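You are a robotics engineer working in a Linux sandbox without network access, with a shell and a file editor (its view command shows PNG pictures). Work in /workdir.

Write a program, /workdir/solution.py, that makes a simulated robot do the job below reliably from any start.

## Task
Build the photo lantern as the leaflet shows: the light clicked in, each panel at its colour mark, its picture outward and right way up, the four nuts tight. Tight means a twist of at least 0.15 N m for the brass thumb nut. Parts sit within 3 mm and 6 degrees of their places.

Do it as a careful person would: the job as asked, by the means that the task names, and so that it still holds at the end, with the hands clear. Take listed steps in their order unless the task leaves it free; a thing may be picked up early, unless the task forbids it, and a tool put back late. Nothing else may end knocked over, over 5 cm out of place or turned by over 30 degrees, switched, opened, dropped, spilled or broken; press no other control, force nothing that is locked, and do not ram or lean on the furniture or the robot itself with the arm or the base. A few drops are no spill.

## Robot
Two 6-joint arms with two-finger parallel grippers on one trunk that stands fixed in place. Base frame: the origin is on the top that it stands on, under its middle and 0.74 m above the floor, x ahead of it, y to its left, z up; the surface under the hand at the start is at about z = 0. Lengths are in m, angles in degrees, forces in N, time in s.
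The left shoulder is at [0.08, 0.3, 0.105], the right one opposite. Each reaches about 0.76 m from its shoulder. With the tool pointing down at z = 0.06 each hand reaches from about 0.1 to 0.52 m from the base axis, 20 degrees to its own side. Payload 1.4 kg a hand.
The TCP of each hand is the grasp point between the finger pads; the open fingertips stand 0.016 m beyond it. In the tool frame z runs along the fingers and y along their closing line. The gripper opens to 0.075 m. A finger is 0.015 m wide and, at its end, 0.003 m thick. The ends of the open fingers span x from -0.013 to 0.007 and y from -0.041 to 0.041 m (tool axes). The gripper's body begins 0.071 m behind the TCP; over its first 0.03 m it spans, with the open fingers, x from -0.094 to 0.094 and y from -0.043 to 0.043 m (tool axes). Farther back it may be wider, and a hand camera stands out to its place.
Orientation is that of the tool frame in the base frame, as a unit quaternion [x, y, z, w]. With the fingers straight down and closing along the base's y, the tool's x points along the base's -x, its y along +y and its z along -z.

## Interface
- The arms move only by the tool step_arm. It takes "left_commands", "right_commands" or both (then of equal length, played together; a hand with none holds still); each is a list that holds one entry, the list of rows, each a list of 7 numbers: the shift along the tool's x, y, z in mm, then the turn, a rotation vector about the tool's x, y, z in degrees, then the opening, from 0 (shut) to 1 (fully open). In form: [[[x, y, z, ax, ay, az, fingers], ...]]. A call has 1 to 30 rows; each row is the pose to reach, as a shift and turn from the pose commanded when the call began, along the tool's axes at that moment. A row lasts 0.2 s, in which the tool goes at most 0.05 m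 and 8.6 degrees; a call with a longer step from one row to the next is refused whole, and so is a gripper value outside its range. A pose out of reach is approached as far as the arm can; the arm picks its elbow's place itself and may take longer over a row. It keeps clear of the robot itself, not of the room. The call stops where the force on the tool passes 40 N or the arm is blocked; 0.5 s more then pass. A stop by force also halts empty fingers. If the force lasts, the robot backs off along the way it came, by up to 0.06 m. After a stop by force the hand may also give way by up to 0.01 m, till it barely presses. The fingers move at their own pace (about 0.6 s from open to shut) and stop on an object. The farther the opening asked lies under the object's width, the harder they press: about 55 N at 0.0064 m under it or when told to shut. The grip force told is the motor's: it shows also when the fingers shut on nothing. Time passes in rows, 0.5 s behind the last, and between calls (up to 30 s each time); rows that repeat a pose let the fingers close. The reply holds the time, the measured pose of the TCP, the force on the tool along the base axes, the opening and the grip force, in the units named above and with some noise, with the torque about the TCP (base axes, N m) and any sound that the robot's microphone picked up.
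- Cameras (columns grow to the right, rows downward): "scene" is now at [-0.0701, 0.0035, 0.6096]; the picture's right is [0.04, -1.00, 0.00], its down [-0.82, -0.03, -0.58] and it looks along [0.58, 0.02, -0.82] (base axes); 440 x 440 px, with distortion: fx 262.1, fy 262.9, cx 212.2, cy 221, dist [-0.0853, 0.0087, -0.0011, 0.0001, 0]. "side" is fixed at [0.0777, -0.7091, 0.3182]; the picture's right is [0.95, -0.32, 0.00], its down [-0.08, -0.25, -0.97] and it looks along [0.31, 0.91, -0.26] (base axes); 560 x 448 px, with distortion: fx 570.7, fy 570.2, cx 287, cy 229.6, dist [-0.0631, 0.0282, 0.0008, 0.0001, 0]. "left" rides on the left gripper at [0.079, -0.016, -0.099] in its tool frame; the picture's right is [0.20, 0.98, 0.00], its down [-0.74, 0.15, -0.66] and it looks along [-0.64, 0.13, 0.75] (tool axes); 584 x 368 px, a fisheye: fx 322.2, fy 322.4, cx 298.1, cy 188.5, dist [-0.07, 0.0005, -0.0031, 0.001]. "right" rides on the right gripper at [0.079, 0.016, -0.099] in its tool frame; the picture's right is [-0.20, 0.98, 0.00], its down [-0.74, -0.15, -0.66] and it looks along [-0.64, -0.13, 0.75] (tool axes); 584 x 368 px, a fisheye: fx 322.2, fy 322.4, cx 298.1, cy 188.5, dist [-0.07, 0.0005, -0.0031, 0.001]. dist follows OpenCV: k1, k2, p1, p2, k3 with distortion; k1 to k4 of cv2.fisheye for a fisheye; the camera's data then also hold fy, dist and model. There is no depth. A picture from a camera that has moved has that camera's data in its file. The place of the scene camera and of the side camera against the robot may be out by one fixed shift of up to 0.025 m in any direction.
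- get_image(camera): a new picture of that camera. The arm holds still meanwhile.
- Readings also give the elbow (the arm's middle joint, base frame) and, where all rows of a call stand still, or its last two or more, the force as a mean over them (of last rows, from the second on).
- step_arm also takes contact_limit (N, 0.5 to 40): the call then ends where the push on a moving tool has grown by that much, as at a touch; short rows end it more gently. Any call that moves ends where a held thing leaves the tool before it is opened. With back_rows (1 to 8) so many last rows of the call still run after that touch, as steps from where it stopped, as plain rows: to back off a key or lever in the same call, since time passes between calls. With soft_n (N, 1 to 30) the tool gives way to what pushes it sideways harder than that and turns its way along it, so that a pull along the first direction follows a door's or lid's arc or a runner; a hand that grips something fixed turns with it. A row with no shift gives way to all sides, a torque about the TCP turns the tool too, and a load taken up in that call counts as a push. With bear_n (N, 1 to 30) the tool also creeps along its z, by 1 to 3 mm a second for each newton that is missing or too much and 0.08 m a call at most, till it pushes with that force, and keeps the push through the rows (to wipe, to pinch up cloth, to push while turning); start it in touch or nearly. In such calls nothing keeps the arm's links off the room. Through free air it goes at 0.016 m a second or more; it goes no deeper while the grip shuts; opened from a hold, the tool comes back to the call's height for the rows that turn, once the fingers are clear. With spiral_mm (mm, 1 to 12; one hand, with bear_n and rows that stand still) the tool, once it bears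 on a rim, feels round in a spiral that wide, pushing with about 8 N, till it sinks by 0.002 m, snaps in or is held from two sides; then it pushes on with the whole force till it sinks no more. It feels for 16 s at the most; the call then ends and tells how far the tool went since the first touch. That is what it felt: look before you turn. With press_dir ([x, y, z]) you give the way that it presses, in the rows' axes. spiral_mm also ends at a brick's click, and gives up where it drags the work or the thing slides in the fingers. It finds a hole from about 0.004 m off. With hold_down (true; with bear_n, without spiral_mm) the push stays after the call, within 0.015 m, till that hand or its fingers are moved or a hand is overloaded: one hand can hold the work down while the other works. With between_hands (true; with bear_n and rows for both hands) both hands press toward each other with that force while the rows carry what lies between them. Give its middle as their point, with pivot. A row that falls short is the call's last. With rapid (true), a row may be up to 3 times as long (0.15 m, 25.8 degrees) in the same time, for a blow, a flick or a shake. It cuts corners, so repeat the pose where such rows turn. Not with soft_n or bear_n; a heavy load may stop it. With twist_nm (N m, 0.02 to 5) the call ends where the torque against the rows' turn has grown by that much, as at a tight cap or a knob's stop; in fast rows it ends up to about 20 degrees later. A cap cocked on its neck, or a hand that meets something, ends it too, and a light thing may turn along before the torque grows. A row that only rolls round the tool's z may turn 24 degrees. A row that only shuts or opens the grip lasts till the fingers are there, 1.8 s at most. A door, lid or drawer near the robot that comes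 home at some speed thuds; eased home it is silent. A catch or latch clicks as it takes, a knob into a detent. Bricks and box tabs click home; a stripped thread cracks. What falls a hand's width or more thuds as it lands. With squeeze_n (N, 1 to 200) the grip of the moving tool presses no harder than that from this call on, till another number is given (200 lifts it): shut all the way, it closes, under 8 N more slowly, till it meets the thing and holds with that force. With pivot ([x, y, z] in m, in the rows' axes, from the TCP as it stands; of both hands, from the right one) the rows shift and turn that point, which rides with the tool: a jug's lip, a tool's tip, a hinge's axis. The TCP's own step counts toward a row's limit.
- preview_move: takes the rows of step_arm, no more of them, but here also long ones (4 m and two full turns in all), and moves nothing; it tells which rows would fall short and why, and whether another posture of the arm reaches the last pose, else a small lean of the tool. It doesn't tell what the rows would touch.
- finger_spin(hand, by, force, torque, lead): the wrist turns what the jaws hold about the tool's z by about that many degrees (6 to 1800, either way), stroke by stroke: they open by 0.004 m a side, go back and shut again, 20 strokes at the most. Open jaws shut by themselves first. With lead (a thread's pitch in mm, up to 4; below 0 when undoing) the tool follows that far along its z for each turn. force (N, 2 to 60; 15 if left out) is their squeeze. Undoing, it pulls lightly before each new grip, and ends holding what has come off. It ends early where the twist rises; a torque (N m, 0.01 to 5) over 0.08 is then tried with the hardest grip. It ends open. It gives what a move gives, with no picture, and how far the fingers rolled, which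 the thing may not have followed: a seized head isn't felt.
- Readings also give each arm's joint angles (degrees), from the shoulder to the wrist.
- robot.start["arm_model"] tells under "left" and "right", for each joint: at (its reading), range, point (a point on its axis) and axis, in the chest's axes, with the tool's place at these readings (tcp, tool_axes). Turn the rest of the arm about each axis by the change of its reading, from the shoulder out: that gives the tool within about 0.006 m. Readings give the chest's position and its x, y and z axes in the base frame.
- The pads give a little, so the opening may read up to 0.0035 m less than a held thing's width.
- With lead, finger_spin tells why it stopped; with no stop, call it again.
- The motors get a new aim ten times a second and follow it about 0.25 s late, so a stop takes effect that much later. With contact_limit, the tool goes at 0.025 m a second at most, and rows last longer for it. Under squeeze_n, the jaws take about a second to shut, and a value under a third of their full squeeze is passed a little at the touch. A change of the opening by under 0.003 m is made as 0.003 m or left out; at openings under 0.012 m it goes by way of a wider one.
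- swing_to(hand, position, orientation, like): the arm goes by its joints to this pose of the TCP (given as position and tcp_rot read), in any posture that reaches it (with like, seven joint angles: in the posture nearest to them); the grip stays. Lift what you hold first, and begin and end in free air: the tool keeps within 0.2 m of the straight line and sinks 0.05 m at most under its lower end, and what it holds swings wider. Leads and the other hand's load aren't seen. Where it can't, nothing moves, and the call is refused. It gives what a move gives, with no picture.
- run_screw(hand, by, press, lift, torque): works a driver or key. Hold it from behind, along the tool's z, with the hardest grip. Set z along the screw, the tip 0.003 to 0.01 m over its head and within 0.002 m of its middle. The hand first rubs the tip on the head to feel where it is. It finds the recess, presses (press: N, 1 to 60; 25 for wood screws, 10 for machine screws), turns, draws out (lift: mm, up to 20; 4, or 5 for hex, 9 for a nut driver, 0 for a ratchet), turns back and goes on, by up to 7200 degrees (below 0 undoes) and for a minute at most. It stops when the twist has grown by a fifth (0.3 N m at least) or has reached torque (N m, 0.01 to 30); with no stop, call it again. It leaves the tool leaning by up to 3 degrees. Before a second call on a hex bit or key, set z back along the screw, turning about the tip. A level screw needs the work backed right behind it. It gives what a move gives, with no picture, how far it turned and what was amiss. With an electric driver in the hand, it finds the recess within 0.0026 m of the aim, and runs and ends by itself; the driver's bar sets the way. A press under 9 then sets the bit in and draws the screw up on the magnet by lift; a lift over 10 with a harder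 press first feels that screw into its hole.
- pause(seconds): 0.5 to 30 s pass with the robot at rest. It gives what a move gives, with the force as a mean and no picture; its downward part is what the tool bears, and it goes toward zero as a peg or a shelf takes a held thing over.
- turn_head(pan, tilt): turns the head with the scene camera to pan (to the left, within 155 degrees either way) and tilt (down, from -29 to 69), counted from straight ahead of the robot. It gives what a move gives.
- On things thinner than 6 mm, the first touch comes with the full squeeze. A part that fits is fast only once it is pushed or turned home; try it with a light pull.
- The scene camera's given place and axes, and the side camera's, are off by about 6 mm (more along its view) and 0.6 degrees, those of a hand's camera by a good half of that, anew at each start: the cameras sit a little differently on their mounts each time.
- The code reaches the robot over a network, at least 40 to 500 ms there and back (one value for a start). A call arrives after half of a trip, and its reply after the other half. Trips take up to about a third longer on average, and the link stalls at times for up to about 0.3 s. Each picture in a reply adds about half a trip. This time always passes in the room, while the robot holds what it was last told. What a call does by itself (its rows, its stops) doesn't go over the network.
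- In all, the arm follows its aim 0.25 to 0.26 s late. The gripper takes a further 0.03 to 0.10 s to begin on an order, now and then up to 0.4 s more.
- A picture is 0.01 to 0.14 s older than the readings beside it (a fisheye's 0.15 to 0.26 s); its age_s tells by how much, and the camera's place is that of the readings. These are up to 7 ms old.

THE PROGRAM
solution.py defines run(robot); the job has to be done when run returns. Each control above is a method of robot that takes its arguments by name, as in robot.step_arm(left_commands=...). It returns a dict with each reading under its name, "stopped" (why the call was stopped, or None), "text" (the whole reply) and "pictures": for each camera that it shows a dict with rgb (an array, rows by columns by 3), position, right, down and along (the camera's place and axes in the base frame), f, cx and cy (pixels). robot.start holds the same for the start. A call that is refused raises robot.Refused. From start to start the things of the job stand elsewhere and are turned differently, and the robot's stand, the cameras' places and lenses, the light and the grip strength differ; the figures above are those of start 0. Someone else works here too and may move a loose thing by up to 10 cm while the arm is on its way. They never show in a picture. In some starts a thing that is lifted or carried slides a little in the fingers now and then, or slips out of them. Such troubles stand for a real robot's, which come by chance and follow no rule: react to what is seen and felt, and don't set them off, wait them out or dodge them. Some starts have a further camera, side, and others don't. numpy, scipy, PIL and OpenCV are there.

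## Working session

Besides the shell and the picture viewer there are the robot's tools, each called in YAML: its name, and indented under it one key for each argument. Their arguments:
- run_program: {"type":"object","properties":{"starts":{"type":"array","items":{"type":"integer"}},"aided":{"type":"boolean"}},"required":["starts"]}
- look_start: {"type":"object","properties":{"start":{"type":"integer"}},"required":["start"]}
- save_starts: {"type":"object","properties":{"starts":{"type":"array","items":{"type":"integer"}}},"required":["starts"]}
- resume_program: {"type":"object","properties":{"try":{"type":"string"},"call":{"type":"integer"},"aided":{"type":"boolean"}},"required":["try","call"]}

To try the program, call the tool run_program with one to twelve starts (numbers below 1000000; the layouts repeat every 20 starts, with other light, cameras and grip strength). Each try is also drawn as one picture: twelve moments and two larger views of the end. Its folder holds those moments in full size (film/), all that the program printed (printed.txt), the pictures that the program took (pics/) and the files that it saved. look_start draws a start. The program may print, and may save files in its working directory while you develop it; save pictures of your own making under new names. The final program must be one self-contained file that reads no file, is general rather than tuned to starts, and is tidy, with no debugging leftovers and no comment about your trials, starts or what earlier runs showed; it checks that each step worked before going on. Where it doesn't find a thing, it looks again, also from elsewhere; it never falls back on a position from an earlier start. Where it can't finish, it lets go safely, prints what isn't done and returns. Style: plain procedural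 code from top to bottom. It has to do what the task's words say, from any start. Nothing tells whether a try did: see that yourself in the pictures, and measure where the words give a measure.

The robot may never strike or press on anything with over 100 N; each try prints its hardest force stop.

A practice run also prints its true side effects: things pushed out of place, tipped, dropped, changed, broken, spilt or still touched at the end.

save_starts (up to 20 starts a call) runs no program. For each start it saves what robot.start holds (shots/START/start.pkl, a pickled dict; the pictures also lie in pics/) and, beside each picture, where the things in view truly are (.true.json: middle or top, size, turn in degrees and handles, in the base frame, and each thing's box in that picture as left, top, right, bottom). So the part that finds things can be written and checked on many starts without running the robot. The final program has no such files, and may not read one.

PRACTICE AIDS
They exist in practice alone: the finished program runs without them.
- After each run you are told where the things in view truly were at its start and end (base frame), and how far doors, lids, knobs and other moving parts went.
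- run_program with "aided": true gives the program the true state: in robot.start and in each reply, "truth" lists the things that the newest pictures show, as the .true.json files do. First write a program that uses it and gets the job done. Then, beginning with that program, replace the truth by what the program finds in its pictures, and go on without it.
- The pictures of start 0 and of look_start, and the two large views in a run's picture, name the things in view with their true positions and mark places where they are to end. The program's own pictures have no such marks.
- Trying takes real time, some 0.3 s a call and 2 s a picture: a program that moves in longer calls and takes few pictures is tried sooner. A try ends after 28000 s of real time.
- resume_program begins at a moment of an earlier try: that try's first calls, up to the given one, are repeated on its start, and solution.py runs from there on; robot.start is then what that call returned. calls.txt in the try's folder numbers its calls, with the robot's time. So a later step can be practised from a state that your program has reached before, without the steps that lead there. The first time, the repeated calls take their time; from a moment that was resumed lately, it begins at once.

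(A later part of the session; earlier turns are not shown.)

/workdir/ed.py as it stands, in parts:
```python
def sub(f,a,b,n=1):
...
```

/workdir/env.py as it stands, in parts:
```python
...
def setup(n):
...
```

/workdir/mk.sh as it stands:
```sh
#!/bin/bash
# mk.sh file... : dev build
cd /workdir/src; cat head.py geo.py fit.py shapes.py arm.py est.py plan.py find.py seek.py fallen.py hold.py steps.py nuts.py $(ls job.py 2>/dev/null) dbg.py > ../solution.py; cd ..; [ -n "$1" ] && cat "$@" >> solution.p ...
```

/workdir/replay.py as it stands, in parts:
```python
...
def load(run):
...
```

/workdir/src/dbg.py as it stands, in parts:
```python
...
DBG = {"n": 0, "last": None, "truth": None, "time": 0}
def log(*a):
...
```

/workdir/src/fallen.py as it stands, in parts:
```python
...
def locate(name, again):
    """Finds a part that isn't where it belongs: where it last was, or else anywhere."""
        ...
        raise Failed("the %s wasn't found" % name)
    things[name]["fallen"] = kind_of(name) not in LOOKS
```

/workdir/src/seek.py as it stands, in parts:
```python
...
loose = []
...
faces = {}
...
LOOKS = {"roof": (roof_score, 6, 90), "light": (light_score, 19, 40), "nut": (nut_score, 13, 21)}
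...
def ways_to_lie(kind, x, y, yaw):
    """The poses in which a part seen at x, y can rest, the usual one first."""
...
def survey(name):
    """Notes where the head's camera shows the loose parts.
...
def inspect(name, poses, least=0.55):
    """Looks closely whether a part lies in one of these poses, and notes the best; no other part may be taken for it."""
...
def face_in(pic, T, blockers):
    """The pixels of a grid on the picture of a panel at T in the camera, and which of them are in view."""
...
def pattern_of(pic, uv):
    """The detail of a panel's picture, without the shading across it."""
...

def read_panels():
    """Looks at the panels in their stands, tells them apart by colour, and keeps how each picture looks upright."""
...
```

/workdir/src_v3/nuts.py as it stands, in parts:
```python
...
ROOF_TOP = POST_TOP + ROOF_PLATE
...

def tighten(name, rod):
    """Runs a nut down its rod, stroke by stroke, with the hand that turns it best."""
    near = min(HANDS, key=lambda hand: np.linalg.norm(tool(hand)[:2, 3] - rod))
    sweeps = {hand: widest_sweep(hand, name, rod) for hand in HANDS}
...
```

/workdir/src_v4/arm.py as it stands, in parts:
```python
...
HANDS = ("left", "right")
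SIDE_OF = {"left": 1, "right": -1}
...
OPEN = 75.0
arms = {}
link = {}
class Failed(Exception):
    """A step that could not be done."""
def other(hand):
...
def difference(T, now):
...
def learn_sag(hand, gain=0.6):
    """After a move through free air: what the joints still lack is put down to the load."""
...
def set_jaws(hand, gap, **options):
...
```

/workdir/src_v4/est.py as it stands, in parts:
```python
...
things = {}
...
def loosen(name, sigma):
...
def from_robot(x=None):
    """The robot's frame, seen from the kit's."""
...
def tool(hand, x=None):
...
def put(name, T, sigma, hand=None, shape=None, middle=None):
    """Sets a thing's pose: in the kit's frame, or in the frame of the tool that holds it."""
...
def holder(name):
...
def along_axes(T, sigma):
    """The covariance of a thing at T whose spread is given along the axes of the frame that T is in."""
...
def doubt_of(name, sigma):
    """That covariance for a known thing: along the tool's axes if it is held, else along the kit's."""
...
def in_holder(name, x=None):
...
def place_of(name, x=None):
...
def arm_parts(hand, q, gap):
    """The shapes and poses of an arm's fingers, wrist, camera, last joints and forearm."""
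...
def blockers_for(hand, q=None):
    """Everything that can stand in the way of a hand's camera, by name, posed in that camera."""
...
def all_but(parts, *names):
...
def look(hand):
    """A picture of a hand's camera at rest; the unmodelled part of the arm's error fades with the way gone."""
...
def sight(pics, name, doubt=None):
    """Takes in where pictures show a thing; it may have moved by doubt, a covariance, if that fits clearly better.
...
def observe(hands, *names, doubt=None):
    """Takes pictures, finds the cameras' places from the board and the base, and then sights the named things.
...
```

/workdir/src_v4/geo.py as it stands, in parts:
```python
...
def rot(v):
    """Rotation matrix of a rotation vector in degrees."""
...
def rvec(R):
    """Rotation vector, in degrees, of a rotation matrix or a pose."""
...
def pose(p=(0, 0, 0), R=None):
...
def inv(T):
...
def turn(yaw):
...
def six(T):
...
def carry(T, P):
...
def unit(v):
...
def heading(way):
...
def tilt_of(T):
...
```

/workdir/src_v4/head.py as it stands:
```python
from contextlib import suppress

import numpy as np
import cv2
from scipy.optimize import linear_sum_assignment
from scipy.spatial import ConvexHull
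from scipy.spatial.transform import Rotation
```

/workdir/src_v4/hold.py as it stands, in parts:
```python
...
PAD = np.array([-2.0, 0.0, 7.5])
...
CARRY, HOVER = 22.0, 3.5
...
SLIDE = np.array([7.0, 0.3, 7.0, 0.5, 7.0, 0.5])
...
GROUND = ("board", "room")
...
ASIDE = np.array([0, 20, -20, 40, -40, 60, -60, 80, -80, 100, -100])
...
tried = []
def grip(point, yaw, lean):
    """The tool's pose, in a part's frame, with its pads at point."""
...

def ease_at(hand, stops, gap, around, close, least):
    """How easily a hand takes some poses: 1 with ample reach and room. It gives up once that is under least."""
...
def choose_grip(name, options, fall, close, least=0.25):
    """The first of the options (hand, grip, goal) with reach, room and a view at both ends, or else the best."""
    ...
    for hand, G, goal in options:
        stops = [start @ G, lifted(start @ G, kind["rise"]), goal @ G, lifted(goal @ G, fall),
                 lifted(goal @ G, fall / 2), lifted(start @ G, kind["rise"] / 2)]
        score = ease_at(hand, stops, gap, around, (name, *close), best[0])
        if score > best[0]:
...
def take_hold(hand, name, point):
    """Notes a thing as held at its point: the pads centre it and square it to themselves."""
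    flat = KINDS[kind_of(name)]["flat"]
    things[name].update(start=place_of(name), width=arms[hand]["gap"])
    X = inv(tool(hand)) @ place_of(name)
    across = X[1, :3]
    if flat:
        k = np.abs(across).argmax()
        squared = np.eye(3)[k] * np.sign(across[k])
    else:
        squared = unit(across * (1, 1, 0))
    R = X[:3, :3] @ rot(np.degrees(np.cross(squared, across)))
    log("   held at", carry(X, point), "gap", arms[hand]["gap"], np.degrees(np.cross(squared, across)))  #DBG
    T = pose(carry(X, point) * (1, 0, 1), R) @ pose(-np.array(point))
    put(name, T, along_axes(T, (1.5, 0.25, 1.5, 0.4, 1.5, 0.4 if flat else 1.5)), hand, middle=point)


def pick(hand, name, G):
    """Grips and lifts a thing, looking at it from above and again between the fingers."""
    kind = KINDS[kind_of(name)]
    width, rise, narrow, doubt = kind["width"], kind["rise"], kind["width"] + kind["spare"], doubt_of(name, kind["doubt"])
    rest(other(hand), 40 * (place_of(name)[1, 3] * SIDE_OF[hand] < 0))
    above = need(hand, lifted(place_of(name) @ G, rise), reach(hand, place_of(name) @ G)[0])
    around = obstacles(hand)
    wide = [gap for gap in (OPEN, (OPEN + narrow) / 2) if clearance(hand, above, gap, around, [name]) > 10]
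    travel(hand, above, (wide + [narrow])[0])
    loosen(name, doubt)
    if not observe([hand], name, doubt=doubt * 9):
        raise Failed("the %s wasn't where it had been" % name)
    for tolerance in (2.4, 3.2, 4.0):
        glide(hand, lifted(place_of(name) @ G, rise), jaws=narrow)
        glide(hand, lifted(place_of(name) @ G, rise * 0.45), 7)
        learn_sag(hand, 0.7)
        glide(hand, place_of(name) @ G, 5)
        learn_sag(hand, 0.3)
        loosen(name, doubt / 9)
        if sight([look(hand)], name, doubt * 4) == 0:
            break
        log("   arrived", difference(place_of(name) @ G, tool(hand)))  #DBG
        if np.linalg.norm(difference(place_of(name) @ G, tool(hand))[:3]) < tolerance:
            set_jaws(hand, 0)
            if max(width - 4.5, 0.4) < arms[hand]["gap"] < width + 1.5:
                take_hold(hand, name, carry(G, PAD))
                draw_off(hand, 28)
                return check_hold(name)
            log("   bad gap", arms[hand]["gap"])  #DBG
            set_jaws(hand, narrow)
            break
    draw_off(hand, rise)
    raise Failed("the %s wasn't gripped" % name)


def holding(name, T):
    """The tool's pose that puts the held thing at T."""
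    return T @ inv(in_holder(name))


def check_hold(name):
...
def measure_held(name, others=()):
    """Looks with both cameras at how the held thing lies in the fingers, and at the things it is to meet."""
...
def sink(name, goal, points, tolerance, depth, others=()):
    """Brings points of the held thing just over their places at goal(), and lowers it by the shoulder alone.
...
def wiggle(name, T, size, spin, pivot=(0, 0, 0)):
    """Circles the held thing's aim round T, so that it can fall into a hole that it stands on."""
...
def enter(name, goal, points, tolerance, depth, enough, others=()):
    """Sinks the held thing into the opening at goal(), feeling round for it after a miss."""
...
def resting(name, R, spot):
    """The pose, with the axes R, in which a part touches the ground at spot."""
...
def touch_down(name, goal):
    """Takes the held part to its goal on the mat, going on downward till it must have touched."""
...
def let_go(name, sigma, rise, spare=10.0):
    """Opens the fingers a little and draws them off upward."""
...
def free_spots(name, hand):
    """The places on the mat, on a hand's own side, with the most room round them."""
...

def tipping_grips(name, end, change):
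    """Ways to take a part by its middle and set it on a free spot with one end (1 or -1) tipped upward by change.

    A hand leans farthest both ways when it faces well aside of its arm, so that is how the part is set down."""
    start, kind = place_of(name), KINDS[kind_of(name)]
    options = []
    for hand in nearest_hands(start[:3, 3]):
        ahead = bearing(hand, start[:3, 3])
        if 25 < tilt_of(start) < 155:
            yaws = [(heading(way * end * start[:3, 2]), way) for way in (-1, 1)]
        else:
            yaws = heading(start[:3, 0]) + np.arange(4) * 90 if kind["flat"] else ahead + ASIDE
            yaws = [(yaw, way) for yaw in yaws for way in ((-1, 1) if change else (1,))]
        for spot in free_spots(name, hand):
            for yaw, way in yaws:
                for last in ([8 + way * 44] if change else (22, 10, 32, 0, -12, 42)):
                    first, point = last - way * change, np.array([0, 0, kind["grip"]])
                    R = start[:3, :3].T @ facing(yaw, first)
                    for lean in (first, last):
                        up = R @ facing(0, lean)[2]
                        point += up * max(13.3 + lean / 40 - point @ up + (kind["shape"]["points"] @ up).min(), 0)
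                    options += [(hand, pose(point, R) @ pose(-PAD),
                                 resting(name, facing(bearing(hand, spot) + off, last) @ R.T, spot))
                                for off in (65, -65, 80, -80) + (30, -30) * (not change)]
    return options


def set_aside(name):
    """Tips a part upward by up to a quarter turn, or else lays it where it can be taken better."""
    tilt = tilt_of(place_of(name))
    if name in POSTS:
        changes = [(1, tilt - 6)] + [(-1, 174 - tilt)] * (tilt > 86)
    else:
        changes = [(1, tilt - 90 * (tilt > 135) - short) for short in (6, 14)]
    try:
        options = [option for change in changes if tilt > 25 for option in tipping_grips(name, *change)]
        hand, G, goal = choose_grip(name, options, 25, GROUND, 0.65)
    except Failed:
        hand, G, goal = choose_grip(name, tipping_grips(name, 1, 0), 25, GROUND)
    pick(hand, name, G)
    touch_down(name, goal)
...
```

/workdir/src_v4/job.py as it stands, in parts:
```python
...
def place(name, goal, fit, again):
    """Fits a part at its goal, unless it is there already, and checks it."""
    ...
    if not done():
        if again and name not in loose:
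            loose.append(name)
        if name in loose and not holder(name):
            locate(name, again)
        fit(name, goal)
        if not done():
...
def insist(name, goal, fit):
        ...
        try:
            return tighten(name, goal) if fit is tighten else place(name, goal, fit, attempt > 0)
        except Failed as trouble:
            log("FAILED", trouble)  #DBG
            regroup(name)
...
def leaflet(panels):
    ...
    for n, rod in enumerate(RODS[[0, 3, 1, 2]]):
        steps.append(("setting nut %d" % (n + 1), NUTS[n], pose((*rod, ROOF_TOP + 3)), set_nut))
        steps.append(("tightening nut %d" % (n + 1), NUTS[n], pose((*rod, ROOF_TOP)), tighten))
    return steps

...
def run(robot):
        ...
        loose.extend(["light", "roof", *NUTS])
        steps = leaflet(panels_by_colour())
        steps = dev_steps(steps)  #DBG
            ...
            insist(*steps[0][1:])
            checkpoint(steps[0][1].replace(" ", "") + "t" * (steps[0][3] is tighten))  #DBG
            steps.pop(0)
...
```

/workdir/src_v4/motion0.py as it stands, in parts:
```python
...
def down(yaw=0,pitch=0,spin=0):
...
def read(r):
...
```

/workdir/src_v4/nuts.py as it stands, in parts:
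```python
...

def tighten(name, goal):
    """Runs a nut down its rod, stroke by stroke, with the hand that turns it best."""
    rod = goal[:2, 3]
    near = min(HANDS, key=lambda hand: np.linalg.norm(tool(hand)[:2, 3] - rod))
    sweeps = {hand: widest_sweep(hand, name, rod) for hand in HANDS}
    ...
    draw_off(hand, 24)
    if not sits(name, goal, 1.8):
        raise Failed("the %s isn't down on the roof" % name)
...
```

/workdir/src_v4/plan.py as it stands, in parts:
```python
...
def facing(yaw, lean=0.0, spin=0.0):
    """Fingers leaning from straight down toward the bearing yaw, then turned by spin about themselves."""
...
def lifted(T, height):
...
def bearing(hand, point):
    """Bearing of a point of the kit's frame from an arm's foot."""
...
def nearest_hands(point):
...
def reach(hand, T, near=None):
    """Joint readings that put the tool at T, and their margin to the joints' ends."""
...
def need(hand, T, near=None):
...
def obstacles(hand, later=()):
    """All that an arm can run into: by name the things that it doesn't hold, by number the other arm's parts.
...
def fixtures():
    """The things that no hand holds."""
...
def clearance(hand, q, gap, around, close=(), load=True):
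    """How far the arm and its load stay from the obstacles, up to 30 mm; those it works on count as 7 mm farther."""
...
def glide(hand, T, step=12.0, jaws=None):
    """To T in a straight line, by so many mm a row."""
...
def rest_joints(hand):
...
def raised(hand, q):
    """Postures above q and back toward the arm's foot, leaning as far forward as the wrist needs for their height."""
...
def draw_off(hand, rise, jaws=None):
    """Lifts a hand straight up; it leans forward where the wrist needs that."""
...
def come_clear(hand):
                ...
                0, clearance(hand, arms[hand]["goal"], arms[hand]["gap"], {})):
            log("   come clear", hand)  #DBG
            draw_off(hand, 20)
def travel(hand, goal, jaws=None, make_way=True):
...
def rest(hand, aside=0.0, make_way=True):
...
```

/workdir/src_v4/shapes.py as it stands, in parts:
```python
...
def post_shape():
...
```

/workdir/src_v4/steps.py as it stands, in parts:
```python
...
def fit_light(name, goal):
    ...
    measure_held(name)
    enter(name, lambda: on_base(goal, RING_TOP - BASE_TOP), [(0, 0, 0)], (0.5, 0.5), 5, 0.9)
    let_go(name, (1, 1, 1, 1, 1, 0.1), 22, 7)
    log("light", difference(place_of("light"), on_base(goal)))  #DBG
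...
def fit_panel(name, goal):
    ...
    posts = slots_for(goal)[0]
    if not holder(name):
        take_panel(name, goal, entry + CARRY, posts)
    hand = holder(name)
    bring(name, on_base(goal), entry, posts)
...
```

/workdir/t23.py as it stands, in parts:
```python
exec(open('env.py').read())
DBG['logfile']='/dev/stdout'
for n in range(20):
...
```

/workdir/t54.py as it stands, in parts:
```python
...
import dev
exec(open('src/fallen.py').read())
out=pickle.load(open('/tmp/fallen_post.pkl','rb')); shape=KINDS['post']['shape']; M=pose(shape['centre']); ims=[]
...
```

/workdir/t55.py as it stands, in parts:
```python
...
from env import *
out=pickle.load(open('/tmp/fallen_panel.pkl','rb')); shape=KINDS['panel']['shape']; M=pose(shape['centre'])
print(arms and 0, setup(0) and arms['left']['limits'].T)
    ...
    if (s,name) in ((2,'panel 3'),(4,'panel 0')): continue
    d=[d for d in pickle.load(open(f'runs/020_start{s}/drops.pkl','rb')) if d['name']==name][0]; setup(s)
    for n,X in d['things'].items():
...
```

```bash
cd /workdir && grep -h -A0 "held at" runs/021_start*/log.txt | sed -E 's/.*gap ([0-9.]+).*/\1/' | awk '{printf "%.1f\n",$1}' | sort -n | uniq -c | tr '\n' ' '; ls runs/021_start11 | head -20; ls runs/021_start11/pics | head -30 | tr '\n' ' '; cat sv.py | head -30; cat dev.py
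```

```text
    172 0.0       6 1.9      31 2.0      13 2.1       9 2.2       2 18.7       2 18.8       4 18.9       2 19.0       2 19.1       7 19.2       3 19.3      17 19.4      15 19.5       8 20.3       6 20.4       6 20.5       1 20.6       2 20.7       1 21.0       1 21.1       1 21.2       2 21.3       1 21.4       5 21.5       5 21.7       7 21.8       1 21.9       1 22.0       4 42.2       3 42.3       2 42.4       3 42.5 calls.txt
cp_kit.pkl
cp_light.pkl
cp_nut0.pkl
cp_nut0t.pkl
cp_nut1.pkl
cp_nut1t.pkl
cp_nut2.pkl
cp_nut2t.pkl
cp_nut3.pkl
cp_nut3t.pkl
cp_panel0.pkl
cp_panel1.pkl
cp_panel2.pkl
cp_panel3.pkl
cp_post0.pkl
cp_post1.pkl
cp_post2.pkl
cp_post3.pkl
cp_roof.pkl
000_left.json 000_left.png 000_right.json 000_right.png 000_scene.json 000_scene.png 000_side.json 000_side.png 008_left.json 008_left.png 010_left.json 010_left.png 013_left.json 013_left.png 015_left.json 015_left.png 019_right.json 019_right.png 022_right.json 022_right.png 024_right.json 024_right.png 027_right.json 027_right.png 032_scene.json 032_scene.png 033_scene.json 033_scene.png 036_right.json 036_right.png """sv.py run word first last [zoom] [cols]: draws the sightings of things whose name holds word between calls first..last"""
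import sys
from replay import *
import dev,cv2
run,word,a,b=sys.argv[1],sys.argv[2],int(sys.argv[3]),int(sys.argv[4])
size=int(sys.argv[5]) if len(sys.argv)>5 else 480
cols=int(sys.argv[6]) if len(sys.argv)>6 else 3
ims=[]
def hook(g,pic,name,view,z,good):
    if word in name and a<=pic.get('n',0)<=b:
        _,shape,place,bl=view;T=place(z);E=g['visible_pieces'](pic,shape,T,bl)
        if not len(E):return
        uv,n,tr=g['find_edges'](pic,E,T,2);p=g['project'](pic,g['carry'](T,E[:,:3]));ok=(abs(((uv-p)*n).sum(1))<.9)&(tr>.15)
        c=(p.min(0)+p.max(0))/2;r=max((p.max(0)-p.min(0)).max()/2+12,25);zz=size/2/r
        raw=dev.draw(pic,[],zz,(c[0]-r,c[1]-r,c[0]+r,c[1]+r))
        im=dev.draw(pic,[(E[ok],T,(0,255,0)),(E[~ok],T,(0,0,255))],zz,(c[0]-r,c[1]-r,c[0]+r,c[1]+r))
        cv2.putText(im,f"{pic['n']} {pic['hand']} {name} {'ok' if good else 'BAD'} {ok.mean():.2f}",(4,16),0,.5,(255,255,0),1)
        if os.environ.get('RAW'):ims.append(raw)
        ims.append(im)
try:replay(run,hook,upto=b+1)
except Exception as e:print('ERR',repr(e))
dev.tile(ims,cols);print(len(ims))
import pickle,json,glob,sys,os,time
for _n in ('head','geo','fit','shapes'):
    if os.path.exists(f'/workdir/src/{_n}.py'): exec(compile(open(f'/workdir/src/{_n}.py').read(),f'/workdir/src/{_n}.py','exec'))
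np.set_printoptions(suppress=True,linewidth=200,precision=2)
def shots(run):
    L=pickle.load(open(run+'/log.pkl','rb'));out=[];last=None
    for r in L:
        if 'left_position' in r:last=r
        for h,c in r.get('pictures',{}).items(): out.append((h,c,last,r))
    return out
def base_of(n):
    b=[o for o in json.load(open(f'/workdir/shots/{n%20}/pics/000_scene.true.json'))['things'] if o['name']=='lantern base'][0]['centre']
    return np.array([b[0]*1000,b[1]*1000,0])
def draw(pic,items,z=2,crop=None,flip=True):
    im=cv2.resize(pic['rgb'][:,:,::-1],None,fx=z,fy=z,interpolation=cv2.INTER_CUBIC)
    for E,T,col in items:
        if not len(E):continue
        uv,al,n,w=piece_geometry(pic,E,T)
        for u,a,nn,ww in zip(uv,al,n,w):
            for sg in ((1,-1) if ww>0 else (0,)):
                p=[tuple(int(v) for v in ((u+sg*nn*ww+k*a*0.6+0.5)*z-0.5)*16) for k in(1,-1)]
                cv2.line(im,p[0],p[1],col,1,cv2.LINE_AA,4)
    if crop is not None:
        x0,y0,x1,y1=[int(max(v,0)*z) for v in crop];im=im[y0:y1,x0:x1]
    return np.ascontiguousarray(im[::-1,::-1]) if flip else im
def tile(ims,n,path='/workdir/view/a.png'):
    h=max(i.shape[0] for i in ims);w=max(i.shape[1] for i in ims)
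    ims=[cv2.copyMakeBorder(i,0,h-i.shape[0],0,w-i.shape[1],0) for i in ims]
    ims+=[ims[0]*0]*(-len(ims)%n)
    cv2.imwrite(path,np.vstack([np.hstack(ims[i:i+n]) for i in range(0,len(ims),n)]))
```

```bash
cd /workdir && cat > e1.py <<'EOF'
from ed import sub
H='src/hold.py'
sub(H,'''def ease_at(''','''def short_of(name, G, distance):
    """The tool's pose so far short of a grip: above it, or straight back from the edge of a fallen panel."""
    T = place_of(name) @ G
    return T @ pose((0, 0, -distance)) if things[name].get("fallen") else lifted(T, distance)


def askew(name, G):
    """The room that a part with flat faces needs between fingers that don't lie square to them."""
    return 10 * KINDS[kind_of(name)]["flat"] * np.sqrt(max(1 - np.max(G[:3, 1] ** 2), 0))


def ease_at(''')
sub(H,'''        stops = [start @ G, lifted(start @ G, kind["rise"]), goal @ G, lifted(goal @ G, fall),
                 lifted(goal @ G, fall / 2), lifted(start @ G, kind["rise"] / 2)]
        score = ease_at(hand, stops, gap, around, (name, *close), best[0])''','''        stops = [start @ G, short_of(name, G, kind["rise"]), goal @ G, lifted(goal @ G, fall),
                 lifted(goal @ G, fall / 2), short_of(name, G, kind["rise"] / 2)]
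        score = ease_at(hand, stops, gap + askew(name, G), around, (name, *close), best[0])''')
sub(H,'''    flat = KINDS[kind_of(name)]["flat"]
    things[name].update(start=place_of(name), width=arms[hand]["gap"])
    X = inv(tool(hand)) @ place_of(name)
    across = X[1, :3]
    if flat:
        k = np.abs(across).argmax()
        squared = np.eye(3)[k] * np.sign(across[k])
    else:
        squared = unit(across * (1, 1, 0))
    R = X[:3, :3] @ rot(np.degrees(np.cross(squared, across)))
''','''    kind = KINDS[kind_of(name)]
    things[name].update(start=place_of(name), width=min(arms[hand]["gap"], kind["width"]))
    X = inv(tool(hand)) @ place_of(name)
    across = X[1, :3]
    if kind["flat"]:
        k = (np.abs(across) / kind["shape"]["points"].max(0)).argmax()
        squared = np.eye(3)[k] * np.sign(across[k])
    else:
        squared = unit(across * (1, 1, 0))
    R = X[:3, :3] @ rot(unit(np.cross(squared, across)) * np.degrees(np.arccos(min(squared @ across, 1))))
''')
sub(H,'0.4 if flat else 1.5)','0.4 if kind["flat"] else 1.5)')
a=open('/workdir/'+H).read()
i,j=a.index('def pick('),a.index('def holding(')
a=a[:i]+'''def pick(hand, name, G):
    """Grips a thing, looking at it from a little way off and again between the fingers.

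    Then it is lifted, or else the other hand, which held it, lets go."""
    kind, giver = KINDS[kind_of(name)], holder(name)
    width, rise, doubt = kind["width"], kind["rise"], doubt_of(name, kind["doubt"])
    narrow = width + kind["spare"] + askew(name, G)
    if not giver:
        rest(other(hand), 40 * (place_of(name)[1, 3] * SIDE_OF[hand] < 0))
    above = need(hand, short_of(name, G, rise), reach(hand, place_of(name) @ G)[0])
    around = obstacles(hand)
    wide = [gap for gap in (OPEN, (OPEN + narrow) / 2) if clearance(hand, above, gap, around, [name]) > 10]
    travel(hand, above, (wide + [narrow])[0])
    loosen(name, doubt)
    if not observe([hand], name, doubt=doubt * 9):
        raise Failed("the %s wasn't where it had been" % name)
    for tolerance in (2.4, 3.2, 4.0):
        glide(hand, short_of(name, G, rise), jaws=narrow)
        glide(hand, short_of(name, G, rise * 0.45), 7)
        learn_sag(hand, 0.7)
        glide(hand, place_of(name) @ G, 5)
        learn_sag(hand, 0.3)
        loosen(name, doubt / 9)
        if sight([look(hand)], name, doubt * 4) == 0:
            break
        log("   arrived", difference(place_of(name) @ G, tool(hand)))  #DBG
        if np.linalg.norm(difference(place_of(name) @ G, tool(hand))[:3]) < tolerance:
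            set_jaws(hand, 0)
            if max(width - 4.5, 0.4) < arms[hand]["gap"] < width + 1.5 + 2 * askew(name, G):
                take_hold(hand, name, carry(G, PAD))
                if giver:
                    set_jaws(giver, narrow)
                    glide(giver, tool(giver) @ pose((0, 0, -rise)), 7)
                else:
                    draw_off(hand, 28)
                return check_hold(name)
            log("   bad gap", arms[hand]["gap"])  #DBG
            set_jaws(hand, narrow)
            break
    glide(hand, short_of(name, G, rise), 8)
    raise Failed("the %s wasn't gripped" % name)


'''+a[j:]
i=a.index('def tipping_grips(')
a=a[:i]+'''def tipping_grips(name, end, change):
    """Ways to take a part near its middle and set it on a free spot with one end (1 or -1) tipped upward by change.

    A hand leans farthest both ways when it faces well aside of its arm, so that is how the part is set down."""
    start, kind = place_of(name), KINDS[kind_of(name)]
    options = []
    for along in (0, 22, -22) if name in POSTS else (0,):
        for hand in nearest_hands(start[:3, 3]):
            if 25 < tilt_of(start) < 155:
                yaws = [(heading(way * end * start[:3, 2]), way) for way in (-1, 1)]
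            else:
                yaws = heading(start[:3, 0]) + np.arange(4) * 90 if kind["flat"] else bearing(hand, start[:3, 3]) + ASIDE
                yaws = [(yaw, way) for yaw in yaws for way in ((-1, 1) if change else (1,))]
            for spot, (yaw, way) in product(free_spots(name, hand), yaws):
                for last in [8 + way * 44] if change > 45 else (22, 10, 32, 0, -12, 42):
                    first, point = last - way * change, np.array([0, 0, kind["grip"] + along])
                    R = start[:3, :3].T @ facing(yaw, first)
                    for lean in (first, last):
                        up = R @ facing(0, lean)[2]
                        point += up * max(13.3 + lean / 40 - point @ up + (kind["shape"]["points"] @ up).min(), 0)
                    options += [(hand, pose(point, R) @ pose(-PAD),
                                 resting(name, facing(bearing(hand, spot) + off, last) @ R.T, spot))
                                for off in (65, -65, 80, -80) + (30, -30) * (change <= 45)]
    return options


def put_down(name, goals=()):
    """Sets the held part on the mat, at a goal or else just as it is held, lets go, and looks how it lies."""
    spots = free_spots(name, holder(name))
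    for goal in [*goals, *(resting(name, place_of(name)[:3, :3], spot) for spot in spots)]:
        with suppress(Failed):
            touch_down(name, goal)
            break
    else:
        raise Failed("the %s couldn't be set down" % name)
    let_go(name, (2, 2, 1, 1, 1, 1), KINDS[kind_of(name)]["rise"] + 25 * (name in POSTS), 14)
    middle = carry(place_of(name), things[name]["shape"]["centre"])
    yaw = heading(place_of(name)[:3, 2 if 25 < tilt_of(goal) < 155 else 0])
    if not inspect(name, ways_to_lie(kind_of(name), *middle[:2], yaw)):
        raise Failed("the %s isn't where it was set down" % name)


def set_aside(name):
    """Tips a part upward by up to a quarter turn, or else lays it where it can be taken better."""
    tilt = tilt_of(place_of(name))
    if name in POSTS:
        changes = [(1, tilt - 6)] + [(-1, 174 - tilt)] * (tilt > 86)
    else:
        changes = [(1, tilt - 90 * (tilt > 135) - short) for short in (6, 14)]
    try:
        options = [option for change in changes if tilt > 25 for option in tipping_grips(name, *change)]
        hand, G, goal = choose_grip(name, options, 25, GROUND, 0.65)
    except Failed:
        level = tilt - 90 if name in POSTS and tilt > 25 else 0
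        hand, G, goal = choose_grip(name, tipping_grips(name, 1, level), 25, GROUND)
    things[name].pop("goal", None)
    pick(hand, name, G)
    put_down(name, [goal @ pose(R=turn(rvec(G @ in_holder(name))[2]))])


def take(name, grips_for, fall, close):
    """Picks a part up, unless it is held so already, with one of the grips (hand, grip, goal) for the way it stands.

    One that has fallen over or stands out of reach is first set aside."""
    if holder(name):
        if "goal" in things[name]:
            return
        put_down(name)
    for attempt in range(6):
        start = place_of(name)
        try:
            least = 0.7 if name in NUTS and not attempt else 0.25
            hand, G, goal = choose_grip(name, grips_for(start) if tilt_of(start) < 25 else [], fall, close, least)
        except Failed:
            set_aside(name)
            continue
        things[name]["goal"] = goal
        return pick(hand, name, G)
    raise Failed("the %s couldn't be stood upright" % name)


'''
open('/workdir/'+H,'w').write(a)
sub('src/head.py','from contextlib import suppress\n','from contextlib import suppress\nfrom itertools import product\n')

open('/workdir/src/right.py','w').write('''# ---------------------------------------------------------------- bringing a fallen panel the right way up

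MIDDLE = pose((0, 0, PANEL_HEIGHT / 2))
# The four ways in which a panel fills the same outline.
FLIPS = [MIDDLE @ pose(R=rot(half_turn)) @ inv(MIDDLE) for half_turn in 180 * np.eye(4, 3)]


def edge_grips(edges, depth, tip=0.0):
    """Grips so deep over these edges of a panel (0 is its top, 2 its foot), with the fingers tipped out of its plane."""
    return [MIDDLE @ pose(R=rot((90 * k, 0, 0)))
            @ pose((0, along, (PANEL_HEIGHT / 2, 38.4)[k % 2] - depth), facing(yaw, lean) @ rot((tip, 0, 0))) @ pose(-PAD)
            for lean in (0, 25, -25, 50, -50) for along in (0, 24, -24) for k in edges for yaw in (90, -90)
            if along * lean * yaw <= 0]


def pick_by_edge(name):
    """Takes a fallen panel by an edge that stands free; it swings square to the fingers as it is lifted."""
    start = place_of(name)
    options = [(hand, G, lifted(start, 30)) for tip in (0, 15, -15, 30, -30, 45, -45) for G in edge_grips(range(4), 9, tip)
               if (start @ G)[2, 2] < -0.3 and (start @ G)[2, 1] * tip >= 0 for hand in nearest_hands(start[:3, 3])]
    hand, G, _ = choose_grip(name, options, 20, GROUND, 0.15)
    pick(hand, name, G)


def meeting_point(height):
    return carry(from_robot(), (280, 0, height))


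def likeness(name, pic, T, blockers):
    """How much the face of a panel at T in a camera looks as it did in its stand, up to 1."""
    uv, shown = face_in(pic, T, blockers)
    pattern = pattern_of(pic, uv)
    return max([0.0] + [np.corrcoef(pattern[shown & known], before[shown & known])[0, 1]
                        for before, known in faces[name] if (shown & known).sum() > 300])


def orient(name):
    """Shows the held panel's faces to the other hand's camera, and learns where its picture's top is."""
    hand, spot = holder(name), meeting_point(190)
    scores = np.zeros(len(FLIPS))
    for lean, spin in product((80, 65), (90, -90)):
        rest(other(hand))
        travel(hand, pose(spot, facing(bearing(hand, spot), lean, spin)) @ pose((0, 0, -40)))
        go_and_watch(other(hand), carry(place_of(name), MIDDLE[:3, 3]), [name])
        measure_held(name)
        pic, parts = look(other(hand)), blockers_for(other(hand))
        scores = np.maximum(scores, [likeness(name, pic, parts[name][1] @ flip, all_but(parts, name)) for flip in FLIPS])
        log("orient", scores)  #DBG
        if scores.max() > max(0.5, np.sort(scores)[-2] + 0.15):
            X = in_holder(name) @ FLIPS[scores.argmax()]
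            return put(name, X, along_axes(X, SLIDE / 7), hand, middle=carry(inv(X), PAD))
    raise Failed("the picture on the %s wasn't recognised" % name)


def hand_over(name, grips):
    """Passes the held panel to the other hand, which takes it with one of these grips; False if it can't."""
    giver, spot = holder(name), meeting_point(250)
    taker, around = other(giver), fixtures()
    poses = np.array([pose(spot, R) @ inv(MIDDLE) for R in Rotation.random(2500, random_state=0).as_matrix()])
    ahead = {hand: facing(bearing(hand, spot), 60)[:, 2] for hand in HANDS}
    best = (0.4, None)
    for G in grips:
        comfort = np.minimum((poses @ G)[:, :3, 2] @ ahead[taker], poses[:, :3, :3] @ in_holder(name)[2, :3] @ ahead[giver])
        for T in poses[np.argsort(-comfort)[:25]]:
            held = holding(name, T)
            score = ease_at(giver, [held, held @ pose((0, 0, -35))], 17, around, (), best[0])
            if score > best[0]:
                both = {**around, **dict(enumerate(arm_parts(giver, reach(giver, held)[0], 17)))}
                score = min(score, ease_at(taker, [T @ G, T @ G @ pose((0, 0, -35))], 17, both, (), best[0]))
            if score > best[0]:
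                best = (score, (G, T))
        if best[0] >= 1:
            break
    log("hand over", giver, best[0], best[1] and six(best[1][1]))  #DBG
    if best[1] is None:
        return False
    rest(taker)
    travel(giver, holding(name, best[1][1]))
    check_hold(name)
    pick(taker, name, best[1][0])
    return True


def right_panel(name, goal, fall, close):
    """Picks a fallen panel up, and passes it from hand to hand until one holds it as its slots need."""
    if not holder(name):
        pick_by_edge(name)
    orient(name)
    for _ in range(4):
        taker, around = other(holder(name)), fixtures()
        grips = [grip((0, 0, PANEL_HEIGHT - 16), yaw, lean) for lean in (30, 36, 42, 48, 55) for yaw in (90, -90)]
        grips = [G for G in grips if ease_at(taker, [lifted(goal @ G, z) for z in (0, fall / 2, fall)], 15, around, close, 0.25) > 0.25]
        if hand_over(name, grips):
            things[name]["fallen"] = False
            return
        if not hand_over(name, edge_grips((2, 1, 3), 14)):
            break
    raise Failed("the %s couldn't be turned the right way up" % name)


''')
sub('mk.sh','hold.py steps.py','hold.py right.py steps.py')
sub('src/fallen.py','things[name]["fallen"] = kind_of(name) not in LOOKS\n','things[name]["fallen"] = name in PANELS\n\n')
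S='src/steps.py'
sub(S,'''    enter(name, lambda: on_base(goal, RING_TOP - BASE_TOP), [(0, 0, 0)], (0.5, 0.5), 5, 0.9)
''','''    if sink(name, lambda: on_base(goal, RING_TOP - BASE_TOP), [(0, 0, 0)], (0.5, 0.5), 5) < 0.9:
        wiggle(name, on_base(goal, -1), 2.5, 1.5)
''')
sub(S,'''    if not holder(name):
        take_panel(name, goal, entry + CARRY, posts)
''','''    if things[name].get("fallen"):
        right_panel(name, goal, entry + CARRY, ("base", *posts))
    elif not holder(name):
        take_panel(name, goal, entry + CARRY, posts)
''')
J='src/job.py'
sub(J,'''        if again and name not in loose:
            loose.append(name)
        if name in loose and not holder(name):
            locate(name, again)
''','''        if not again and name not in loose:
            link["before"] = (survey(name)[0], place_of(name))
        elif not holder(name):
            locate(name, again)
''')
sub(J,'''            return tighten(name, goal) if fit is tighten else place(name, goal, fit, attempt > 0)
''','''            place(name, goal, fit, attempt > 0)
            return tighten(name, goal[:2, 3]) if name in NUTS else None
''')
sub(J,'''        steps.append(("setting nut %d" % (n + 1), NUTS[n], pose((*rod, ROOF_TOP + 3)), set_nut))
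        steps.append(("tightening nut %d" % (n + 1), NUTS[n], pose((*rod, ROOF_TOP)), tighten))
''','''        steps.append(("nut %d" % (n + 1), NUTS[n], pose((*rod, ROOF_TOP + 3)), set_nut))
''')
sub(J,'panels_by_colour()','read_panels()')
sub(J,''' + "t" * (steps[0][3] is tighten))''',')')
sub('src/nuts.py','''def tighten(name, goal):
    """Runs a nut down its rod, stroke by stroke, with the hand that turns it best."""
    rod = goal[:2, 3]
''','''def tighten(name, rod):
    """Runs a nut down its rod, stroke by stroke, with the hand that turns it best."""
''')
sub('src/nuts.py','if not sits(name, goal, 1.8):','if not sits(name, pose((*rod, ROOF_TOP)), 1.8):')
EOF
python3 e1.py && ./mk.sh && sed -n '/^def place/,/^def leaflet/p' src/job.py; ./fk.sh 1 10
```

```text
== 1 The lantern is built. time 1110 calls 612 light 1.0 left |post 1 1.0 left |post 2 1.0 left |post 0 1.0 left |post 3 1.0 left |panel 0 1.0 right |stand 1.0 [ 60. -125. 10. 0. 0. -174.09]|panel 2 1.0 right |stand 1.0 [ 60. -125. 10. 0. 0. 5.91]|panel 1 1.0 left |panel 3 1.0 right |roof 1.0 left |nut 0 1.0 right |sweep right 30. 119.44..-10.56|nut 1 1.0 left |sweep left 24. 25.42..-124.58|nut 2 1.0 right |sweep right 24. 139.6..-10.4|nut 3 1.0 right |sweep right 24. 133...-17.|
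== 10 The lantern is built. time 1077 calls 594 light 1.0 left |post 1 1.0 left |post 2 1.0 left |post 0 1.0 left |post 3 1.0 left |panel 0 1.0 right |panel 2 1.0 right |panel 1 1.0 left |panel 3 1.0 right |roof 1.0 left |nut 0 1.0 right |sweep right 30. 110.6..-19.4|nut 1 1.0 right |sweep right 24. 111.44..-38.56|nut 2 1.0 right |sweep right 24. 129.92..-20.08|nut 3 1.0 right |sweep right 24. 120.83..-29.17|
```

```bash
cd /workdir && echo "true" >> mk.sh && cat > t56.py <<'EOF'
import pickle,sys,time
from env import *
DBG['logfile']='/dev/stdout'
out=pickle.load(open('/tmp/fallen_panel.pkl','rb')); shape=KINDS['panel']['shape']
def setq(hand,q):
    for k in ('q','goal','slack','aim'): arms[hand][k]=q.copy()
def follow(hand,path,jaws=None): setq(hand,path[-1]); arms[hand]['jaws']=arms[hand]['gap']=arms[hand]['gap'] if jaws is None else jaws
def pick(hand,name,G):
    giver=holder(name)
    if not giver: rest(other(hand),40)
    travel(hand,need(hand,short_of(name,G,32),reach(hand,place_of(name)@G)[0]),17); glide(hand,place_of(name)@G); arms[hand]['gap']=2; take_hold(hand,name,carry(G,PAD))
    if giver: glide(giver,tool(giver)@pose((0,0,-32)))
    else: draw_off(hand,28)
def measure_held(*a): pass
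def look(h): return dict(link['robot'].start['pictures'][h],hand=h)
rng=np.random.default_rng(0)
def likeness(name,pic,T,bl):
    uv,shown=face_in(pic,T,bl); print('  shown %.2f'%shown.mean(),end=''); DBG['k']=DBG.get('k',-1)+1
    return float(DBG['k']%8==DBG['want'])
_log=log
def log(*a):
    if a[0].strip() not in('route','watch','held at','come clear','orient'): _log(*a)
for n,((s,name),P) in enumerate(out.items()):
    if (s,name) in ((2,'panel 3'),(4,'panel 0')) or n%2!=int(sys.argv[1]): continue
    d=[d for d in pickle.load(open(f'runs/020_start{s}/drops.pkl','rb')) if d['name']==name][0]; setup(s); tried.clear()
    for k,X in d['things'].items():
        if kind_of(k) in ('panel','roof','nut'): put(k,X,np.zeros(6),shape=KINDS[kind_of(k)]['shape'])
    for k,rod in zip(POSTS,RODS):put(k,pose((*rod,FLOOR)),np.zeros(6),shape=post_shape())
    put(name,P[0],np.zeros(6),shape=shape); things[name]['fallen']=True; t=time.time(); DBG['want']=rng.integers(4,8); DBG['k']=-1
    colour=list(SIDES)[n%4]; print('=====',s,name,colour,flush=True)
    try: right_panel(name,pose(R=turn(SIDES[colour])) @ pose((45, 0, BASE_TOP)),110,('base',*POSTS)); print('OK',holder(name))
    except Failed as e: print('FAILED',e)
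    print('%.0fs'%(time.time()-t),flush=True)
EOF
./mk.sh; export OMP_NUM_THREADS=1; (timeout 500 python3 -u t56.py 0 2>&1 | cat > /tmp/a0.txt &  timeout 500 python3 -u t56.py 1 2>&1 | cat > /tmp/a1.txt; wait); cut -c1-150 /tmp/a0.txt /tmp/a1.txt
```

```text
===== 0 panel 0 green
[0] grip panel 0 0.7195993657053825 right fingers [ 0.72  0.39 -0.58] [-3.75 -0.93 85.43]
[0]    route right [0, 8, 6] 0
Traceback (most recent call last):
  File "solution.py", line 743, in play
    reply = link["robot"].step_arm(**{hand + "_commands": [rows]}, **options)
            ^^^^^^^^^^^^^^^^^^^^^^
AttributeError: type object 'R' has no attribute 'step_arm'

During handling of the above exception, another exception occurred:

Traceback (most recent call last):
  File "/workdir/t56.py", line 31, in <module>
    try: right_panel(name,pose(R=turn(SIDES[colour])) @ pose((45, 0, BASE_TOP)),110,('base',*POSTS)); print('OK',holder(name))
         ~~~~~~~~~~~^^^^^^^^^^^^^^^^^^^^^^^^^^^^^^^^^^^^^^^^^^^^^^^^^^^^^^^^^^^^^^^^^^^^^^^^^^^^^^^^
  File "solution.py", line 2317, in right_panel
    pick_by_edge(name)
    ~~~~~~~~~~~~^^^^^^
  File "solution.py", line 2252, in pick_by_edge
    pick(hand, name, G)
    ~~~~^^^^^^^^^^^^^^^
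  File "solution.py", line 1944, in pick
    travel(hand, above, (wide + [narrow])[0])
    ~~~~~~^^^^^^^^^^^^^^^^^^^^^^^^^^^^^^^^^^^
  File "solution.py", line 1272, in travel
    follow(hand, path, jaws)
    ~~~~~~^^^^^^^^^^^^^^^^^^
  File "solution.py", line 787, in follow
    play(hand, in_rows(hand, arms[hand]["aim"], lead_along(hand, path + path[-1:])), jaws)
    ~~~~^^^^^^^^^^^^^^^^^^^^^^^^^^^^^^^^^^^^^^^^^^^^^^^^^^^^^^^^^^^^^^^^^^^^^^^^^^^^^^^^^^
  File "solution.py", line 744, in play
    except link["robot"].Refused as reason:
           ^^^^^^^^^^^^^^^^^^^^^
AttributeError: type object 'R' has no attribute 'Refused'
===== 0 panel 2 blue
[0] grip panel 2 0.32414620992616455 left fingers [ 0.52 -0.46 -0.72] [ -5.3  -31.28  14.5 ]
[0]    route right [0, 6] 0
Traceback (most recent call last):
  File "solution.py", line 743, in play
    reply = link["robot"].step_arm(**{hand + "_commands": [rows]}, **options)
            ^^^^^^^^^^^^^^^^^^^^^^
AttributeError: type object 'R' has no attribute 'step_arm'

During handling of the above exception, another exception occurred:

Traceback (most recent call last):
  File "/workdir/t56.py", line 31, in <module>
    try: right_panel(name,pose(R=turn(SIDES[colour])) @ pose((45, 0, BASE_TOP)),110,('base',*POSTS)); print('OK',holder(name))
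         ~~~~~~~~~~~^^^^^^^^^^^^^^^^^^^^^^^^^^^^^^^^^^^^^^^^^^^^^^^^^^^^^^^^^^^^^^^^^^^^^^^^^^^^^^^^
  File "solution.py", line 2317, in right_panel
    pick_by_edge(name)
    ~~~~~~~~~~~~^^^^^^
  File "solution.py", line 2252, in pick_by_edge
    pick(hand, name, G)
    ~~~~^^^^^^^^^^^^^^^
  File "solution.py", line 1940, in pick
    rest(other(hand), 40 * (place_of(name)[1, 3] * SIDE_OF[hand] < 0))
    ~~~~^^^^^^^^^^^^^^^^^^^^^^^^^^^^^^^^^^^^^^^^^^^^^^^^^^^^^^^^^^^^^^
  File "solution.py", line 1281, in rest
    travel(hand, q, None, make_way)
    ~~~~~~^^^^^^^^^^^^^^^^^^^^^^^^^
  File "solution.py", line 1272, in travel
    follow(hand, path, jaws)
    ~~~~~~^^^^^^^^^^^^^^^^^^
  File "solution.py", line 787, in follow
    play(hand, in_rows(hand, arms[hand]["aim"], lead_along(hand, path + path[-1:])), jaws)
    ~~~~^^^^^^^^^^^^^^^^^^^^^^^^^^^^^^^^^^^^^^^^^^^^^^^^^^^^^^^^^^^^^^^^^^^^^^^^^^^^^^^^^^
  File "solution.py", line 744, in play
    except link["robot"].Refused as reason:
           ^^^^^^^^^^^^^^^^^^^^^
AttributeError: type object 'R' has no attribute 'Refused'
```

```bash
cd /workdir && sed -i "s/^from env import \*/exec(open('\/workdir\/env.py').read())/" t56.py; export OMP_NUM_THREADS=1; (timeout 500 python3 -u t56.py 0 2>&1 | cat > /tmp/a0.txt &  timeout 500 python3 -u t56.py 1 2>&1 | cat > /tmp/a1.txt; wait); cat /tmp/a0.txt /tmp/a1.txt | sed -E 's/(\.[0-9]{2})[0-9]+/\1/g; s/ +/ /g; s/\[0\]//' | cut -c1-190 | tail -70
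```

```text
===== 0 panel 0 green
 grip panel 0 0.71 right fingers [ 0.72 0.39 -0.58] [-3.75 -0.93 85.43]
 shown 0.00 shown 0.95 shown 0.94 shown 0.00 shown 0.93 shown 0.00 shown 0.00 shown 0.93 hand over right 0.4 None
 hand over right 1.0 [-55.19 12.18 261.8 26.71 128.09 -96.02]
 hand over left 1.0 [-65.71 11.73 254.43 49.48 91.29 -65.89]
OK right
9s
===== 0 panel 1 red
 grip panel 1 0.85 right fingers [ 0.68 0.41 -0.61] [ -3.75 -24.93 2.27]
 shown 0.96 shown 0.00 shown 0.00 shown 0.96 shown 0.00 shown 0.96 shown 0.96 shown 0.00 hand over right 1.0 [ -72.96 -66.09 235.11 -64.38 -63.67 -123.74]
OK left
8s
===== 1 panel 0 green
 grip panel 0 0.61 right fingers [ 0.58 0.16 -0.8 ] [-5.3 35.05 68.28]
 shown 0.00 shown 0.95 shown 0.95 shown 0.00 shown 0.95 shown 0.00 shown 0.00 shown 0.95 hand over right 0.4 None
 hand over right 1.0 [-18.33 8.65 263.93 14.68 123.97 -79.03]
 hand over left 1.0 [ -9.03 13.1 255.41 63.34 84.17 -65.88]
OK right
15s
===== 1 panel 1 red
 grip panel 1 0.32 right fingers [-0.39 0.8 -0.45] [-5.3 33.36 47.9 ]
 shown 0.96 shown 0.00 shown 0.00 shown 0.96 shown 0.00 shown 0.96 shown 0.97 shown 0.00 hand over right 1.0 [ 9.08 -58.74 219.16 -31.35 57.5 156.11]
OK left
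7s
===== 2 panel 1 green
 grip panel 1 0.55 right fingers [ 0.86 -0.18 -0.47] [ -3.75 -28.56 3.96]
 make way right
FAILED the right arm found no free way
6s
===== 4 panel 1 green
 grip panel 1 0.74 right fingers [ 0.82 -0.46 -0.34] [ -1.94 -35.59 15.59]
 make way right
FAILED the right arm found no free way
5s
===== 0 panel 2 blue
 grip panel 2 0.32 left fingers [ 0.52 -0.46 -0.72] [ -5.3 -31.28 14.5 ]
 shown 0.96 shown 0.00 shown 0.00 shown 0.96 shown 0.00 shown 0.94 shown 0.94 shown 0.00 hand over left 1.0 [ -23.32 2.28 249.82 97.53 54.58 -106.63]
OK right
10s
===== 0 panel 3 yellow
 grip panel 3 0.90 right fingers [ 0.67 -0.06 -0.74] [-5.3 22. 3.7]
 shown 0.00 shown 0.96 shown 0.96 shown 0.00 shown 0.95 shown 0.00 shown 0.00 shown 0.95 hand over right 1.0 [-58.95 -72.86 257.12 -91.71 -50.79 -53.4 ]
OK left
9s
===== 1 panel 2 blue
 grip panel 2 0.29 left fingers [ 0.64 -0.24 -0.73] [-5.3 34.7 41.85]
 shown 0.00 shown 0.00 shown 0.00 shown 0.00 shown 0.96 shown 0.00 shown 0.00 shown 0.96 hand over left 1.0 [ 30.51 -12.92 227.46 78.61 32.78 -149.9 ]
OK right
9s
===== 1 panel 3 yellow
 grip panel 3 1.0 right fingers [-0.08 0.66 -0.74] [ -3.75 -35.9 65.85]
 shown 0.95 shown 0.00 shown 0.00 shown 0.95 shown 0.00 shown 0.96 shown 0.96 shown 0.00 hand over right 0.4 None
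 hand over right 1.0 [ 6.15 -27.02 292.78 4.33 -167.72 5.3 ]
 hand over left 0.45 [ 14.4 -7.39 216.7 32.82 -23.89 -2.96]
OK right
9s
===== 4 panel 2 yellow
 grip panel 2 0.82 right fingers [ 0.43 0.29 -0.86] [-5.3 28.05 82.66]
 shown 0.00 shown 0.96 shown 0.96 shown 0.00 shown 0.96 shown 0.00 shown 0.00 shown 0.96 hand over right 1.0 [-76.95 -16.73 250.11 -95.2 -36.39 -82.27]
OK left
7s
===== 4 panel 3 blue
 grip panel 3 1.0 right fingers [ 0.82 0.1 -0.57] [ -3.75 -35.9 21.85]
 shown 0.00 shown 0.96 shown 0.96 shown 0.00 shown 0.96 shown 0.00 shown 0.00 shown 0.96 hand over right 0.4 None
 hand over right 1.0 [-79.97 49.92 267.34 122.84 -29.89 68.76]
 hand over left 1.0 [-59.24 63.36 252. 84.32 -51.51 60.18]
OK right
9s
```

```bash
cd /workdir && cat > t57.py <<'EOF'
src=open('t56.py').read().replace("n%2!=int(sys.argv[1])","(s,name) not in ((2,'panel 1'),(4,'panel 1'))").replace("print('FAILED',e)","""
        import traceback; print([f.name for f in traceback.extract_tb(e.__traceback__)]); h='right'; q=arms[h]['goal']; print(q, six(tool(h)), holder(name), len(raised(h,q)))
        for k,part in obstacles(h).items():
            c=[clearance(h,x,17,{k:part}) for x in np.linspace(q,rest_joints(h),12)]
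            if min(c)<18 and k in('robot','room','board','base',*POSTS): print(k,np.array(c).round())
        print([clearance(h,x,17,{}).round() if clearance(h,x,17,{})<30 else 30 for x in np.linspace(q,rest_joints(h),12)])""")
exec(src)
EOF
OMP_NUM_THREADS=1 python3 t57.py 0 | cut -c1-200
```

```text
===== 2 panel 1 green
[0] grip panel 1 0.5542812985949657 right fingers [ 0.86 -0.18 -0.47] [ -3.75 -28.56   3.96]
[0]    make way right
['<module>', 'right_panel', 'pick_by_edge', 'pick', 'travel', 'route']
[ -0.   -17.28  90.44  77.98  90.    -0.01] [ -38.1 -380.1  250.     0.   152.    -0. ] None 5
[30, 30, 30, 30, 30, 30, 30, 30, 30, 30, 30, 30]
6s
===== 4 panel 1 green
[0] grip panel 1 0.7410067675445718 right fingers [ 0.82 -0.46 -0.34] [ -1.94 -35.59  15.59]
[0]    make way right
['<module>', 'right_panel', 'pick_by_edge', 'pick', 'travel', 'route']
[  0.   -17.26  90.37  78.02  90.01   0.  ] [ -38. -280.  250.    0.  152.   -0.] None 5
[30, 30, 30, 30, 30, 30, 30, 30, 30, 30, 30, 30]
5s
```

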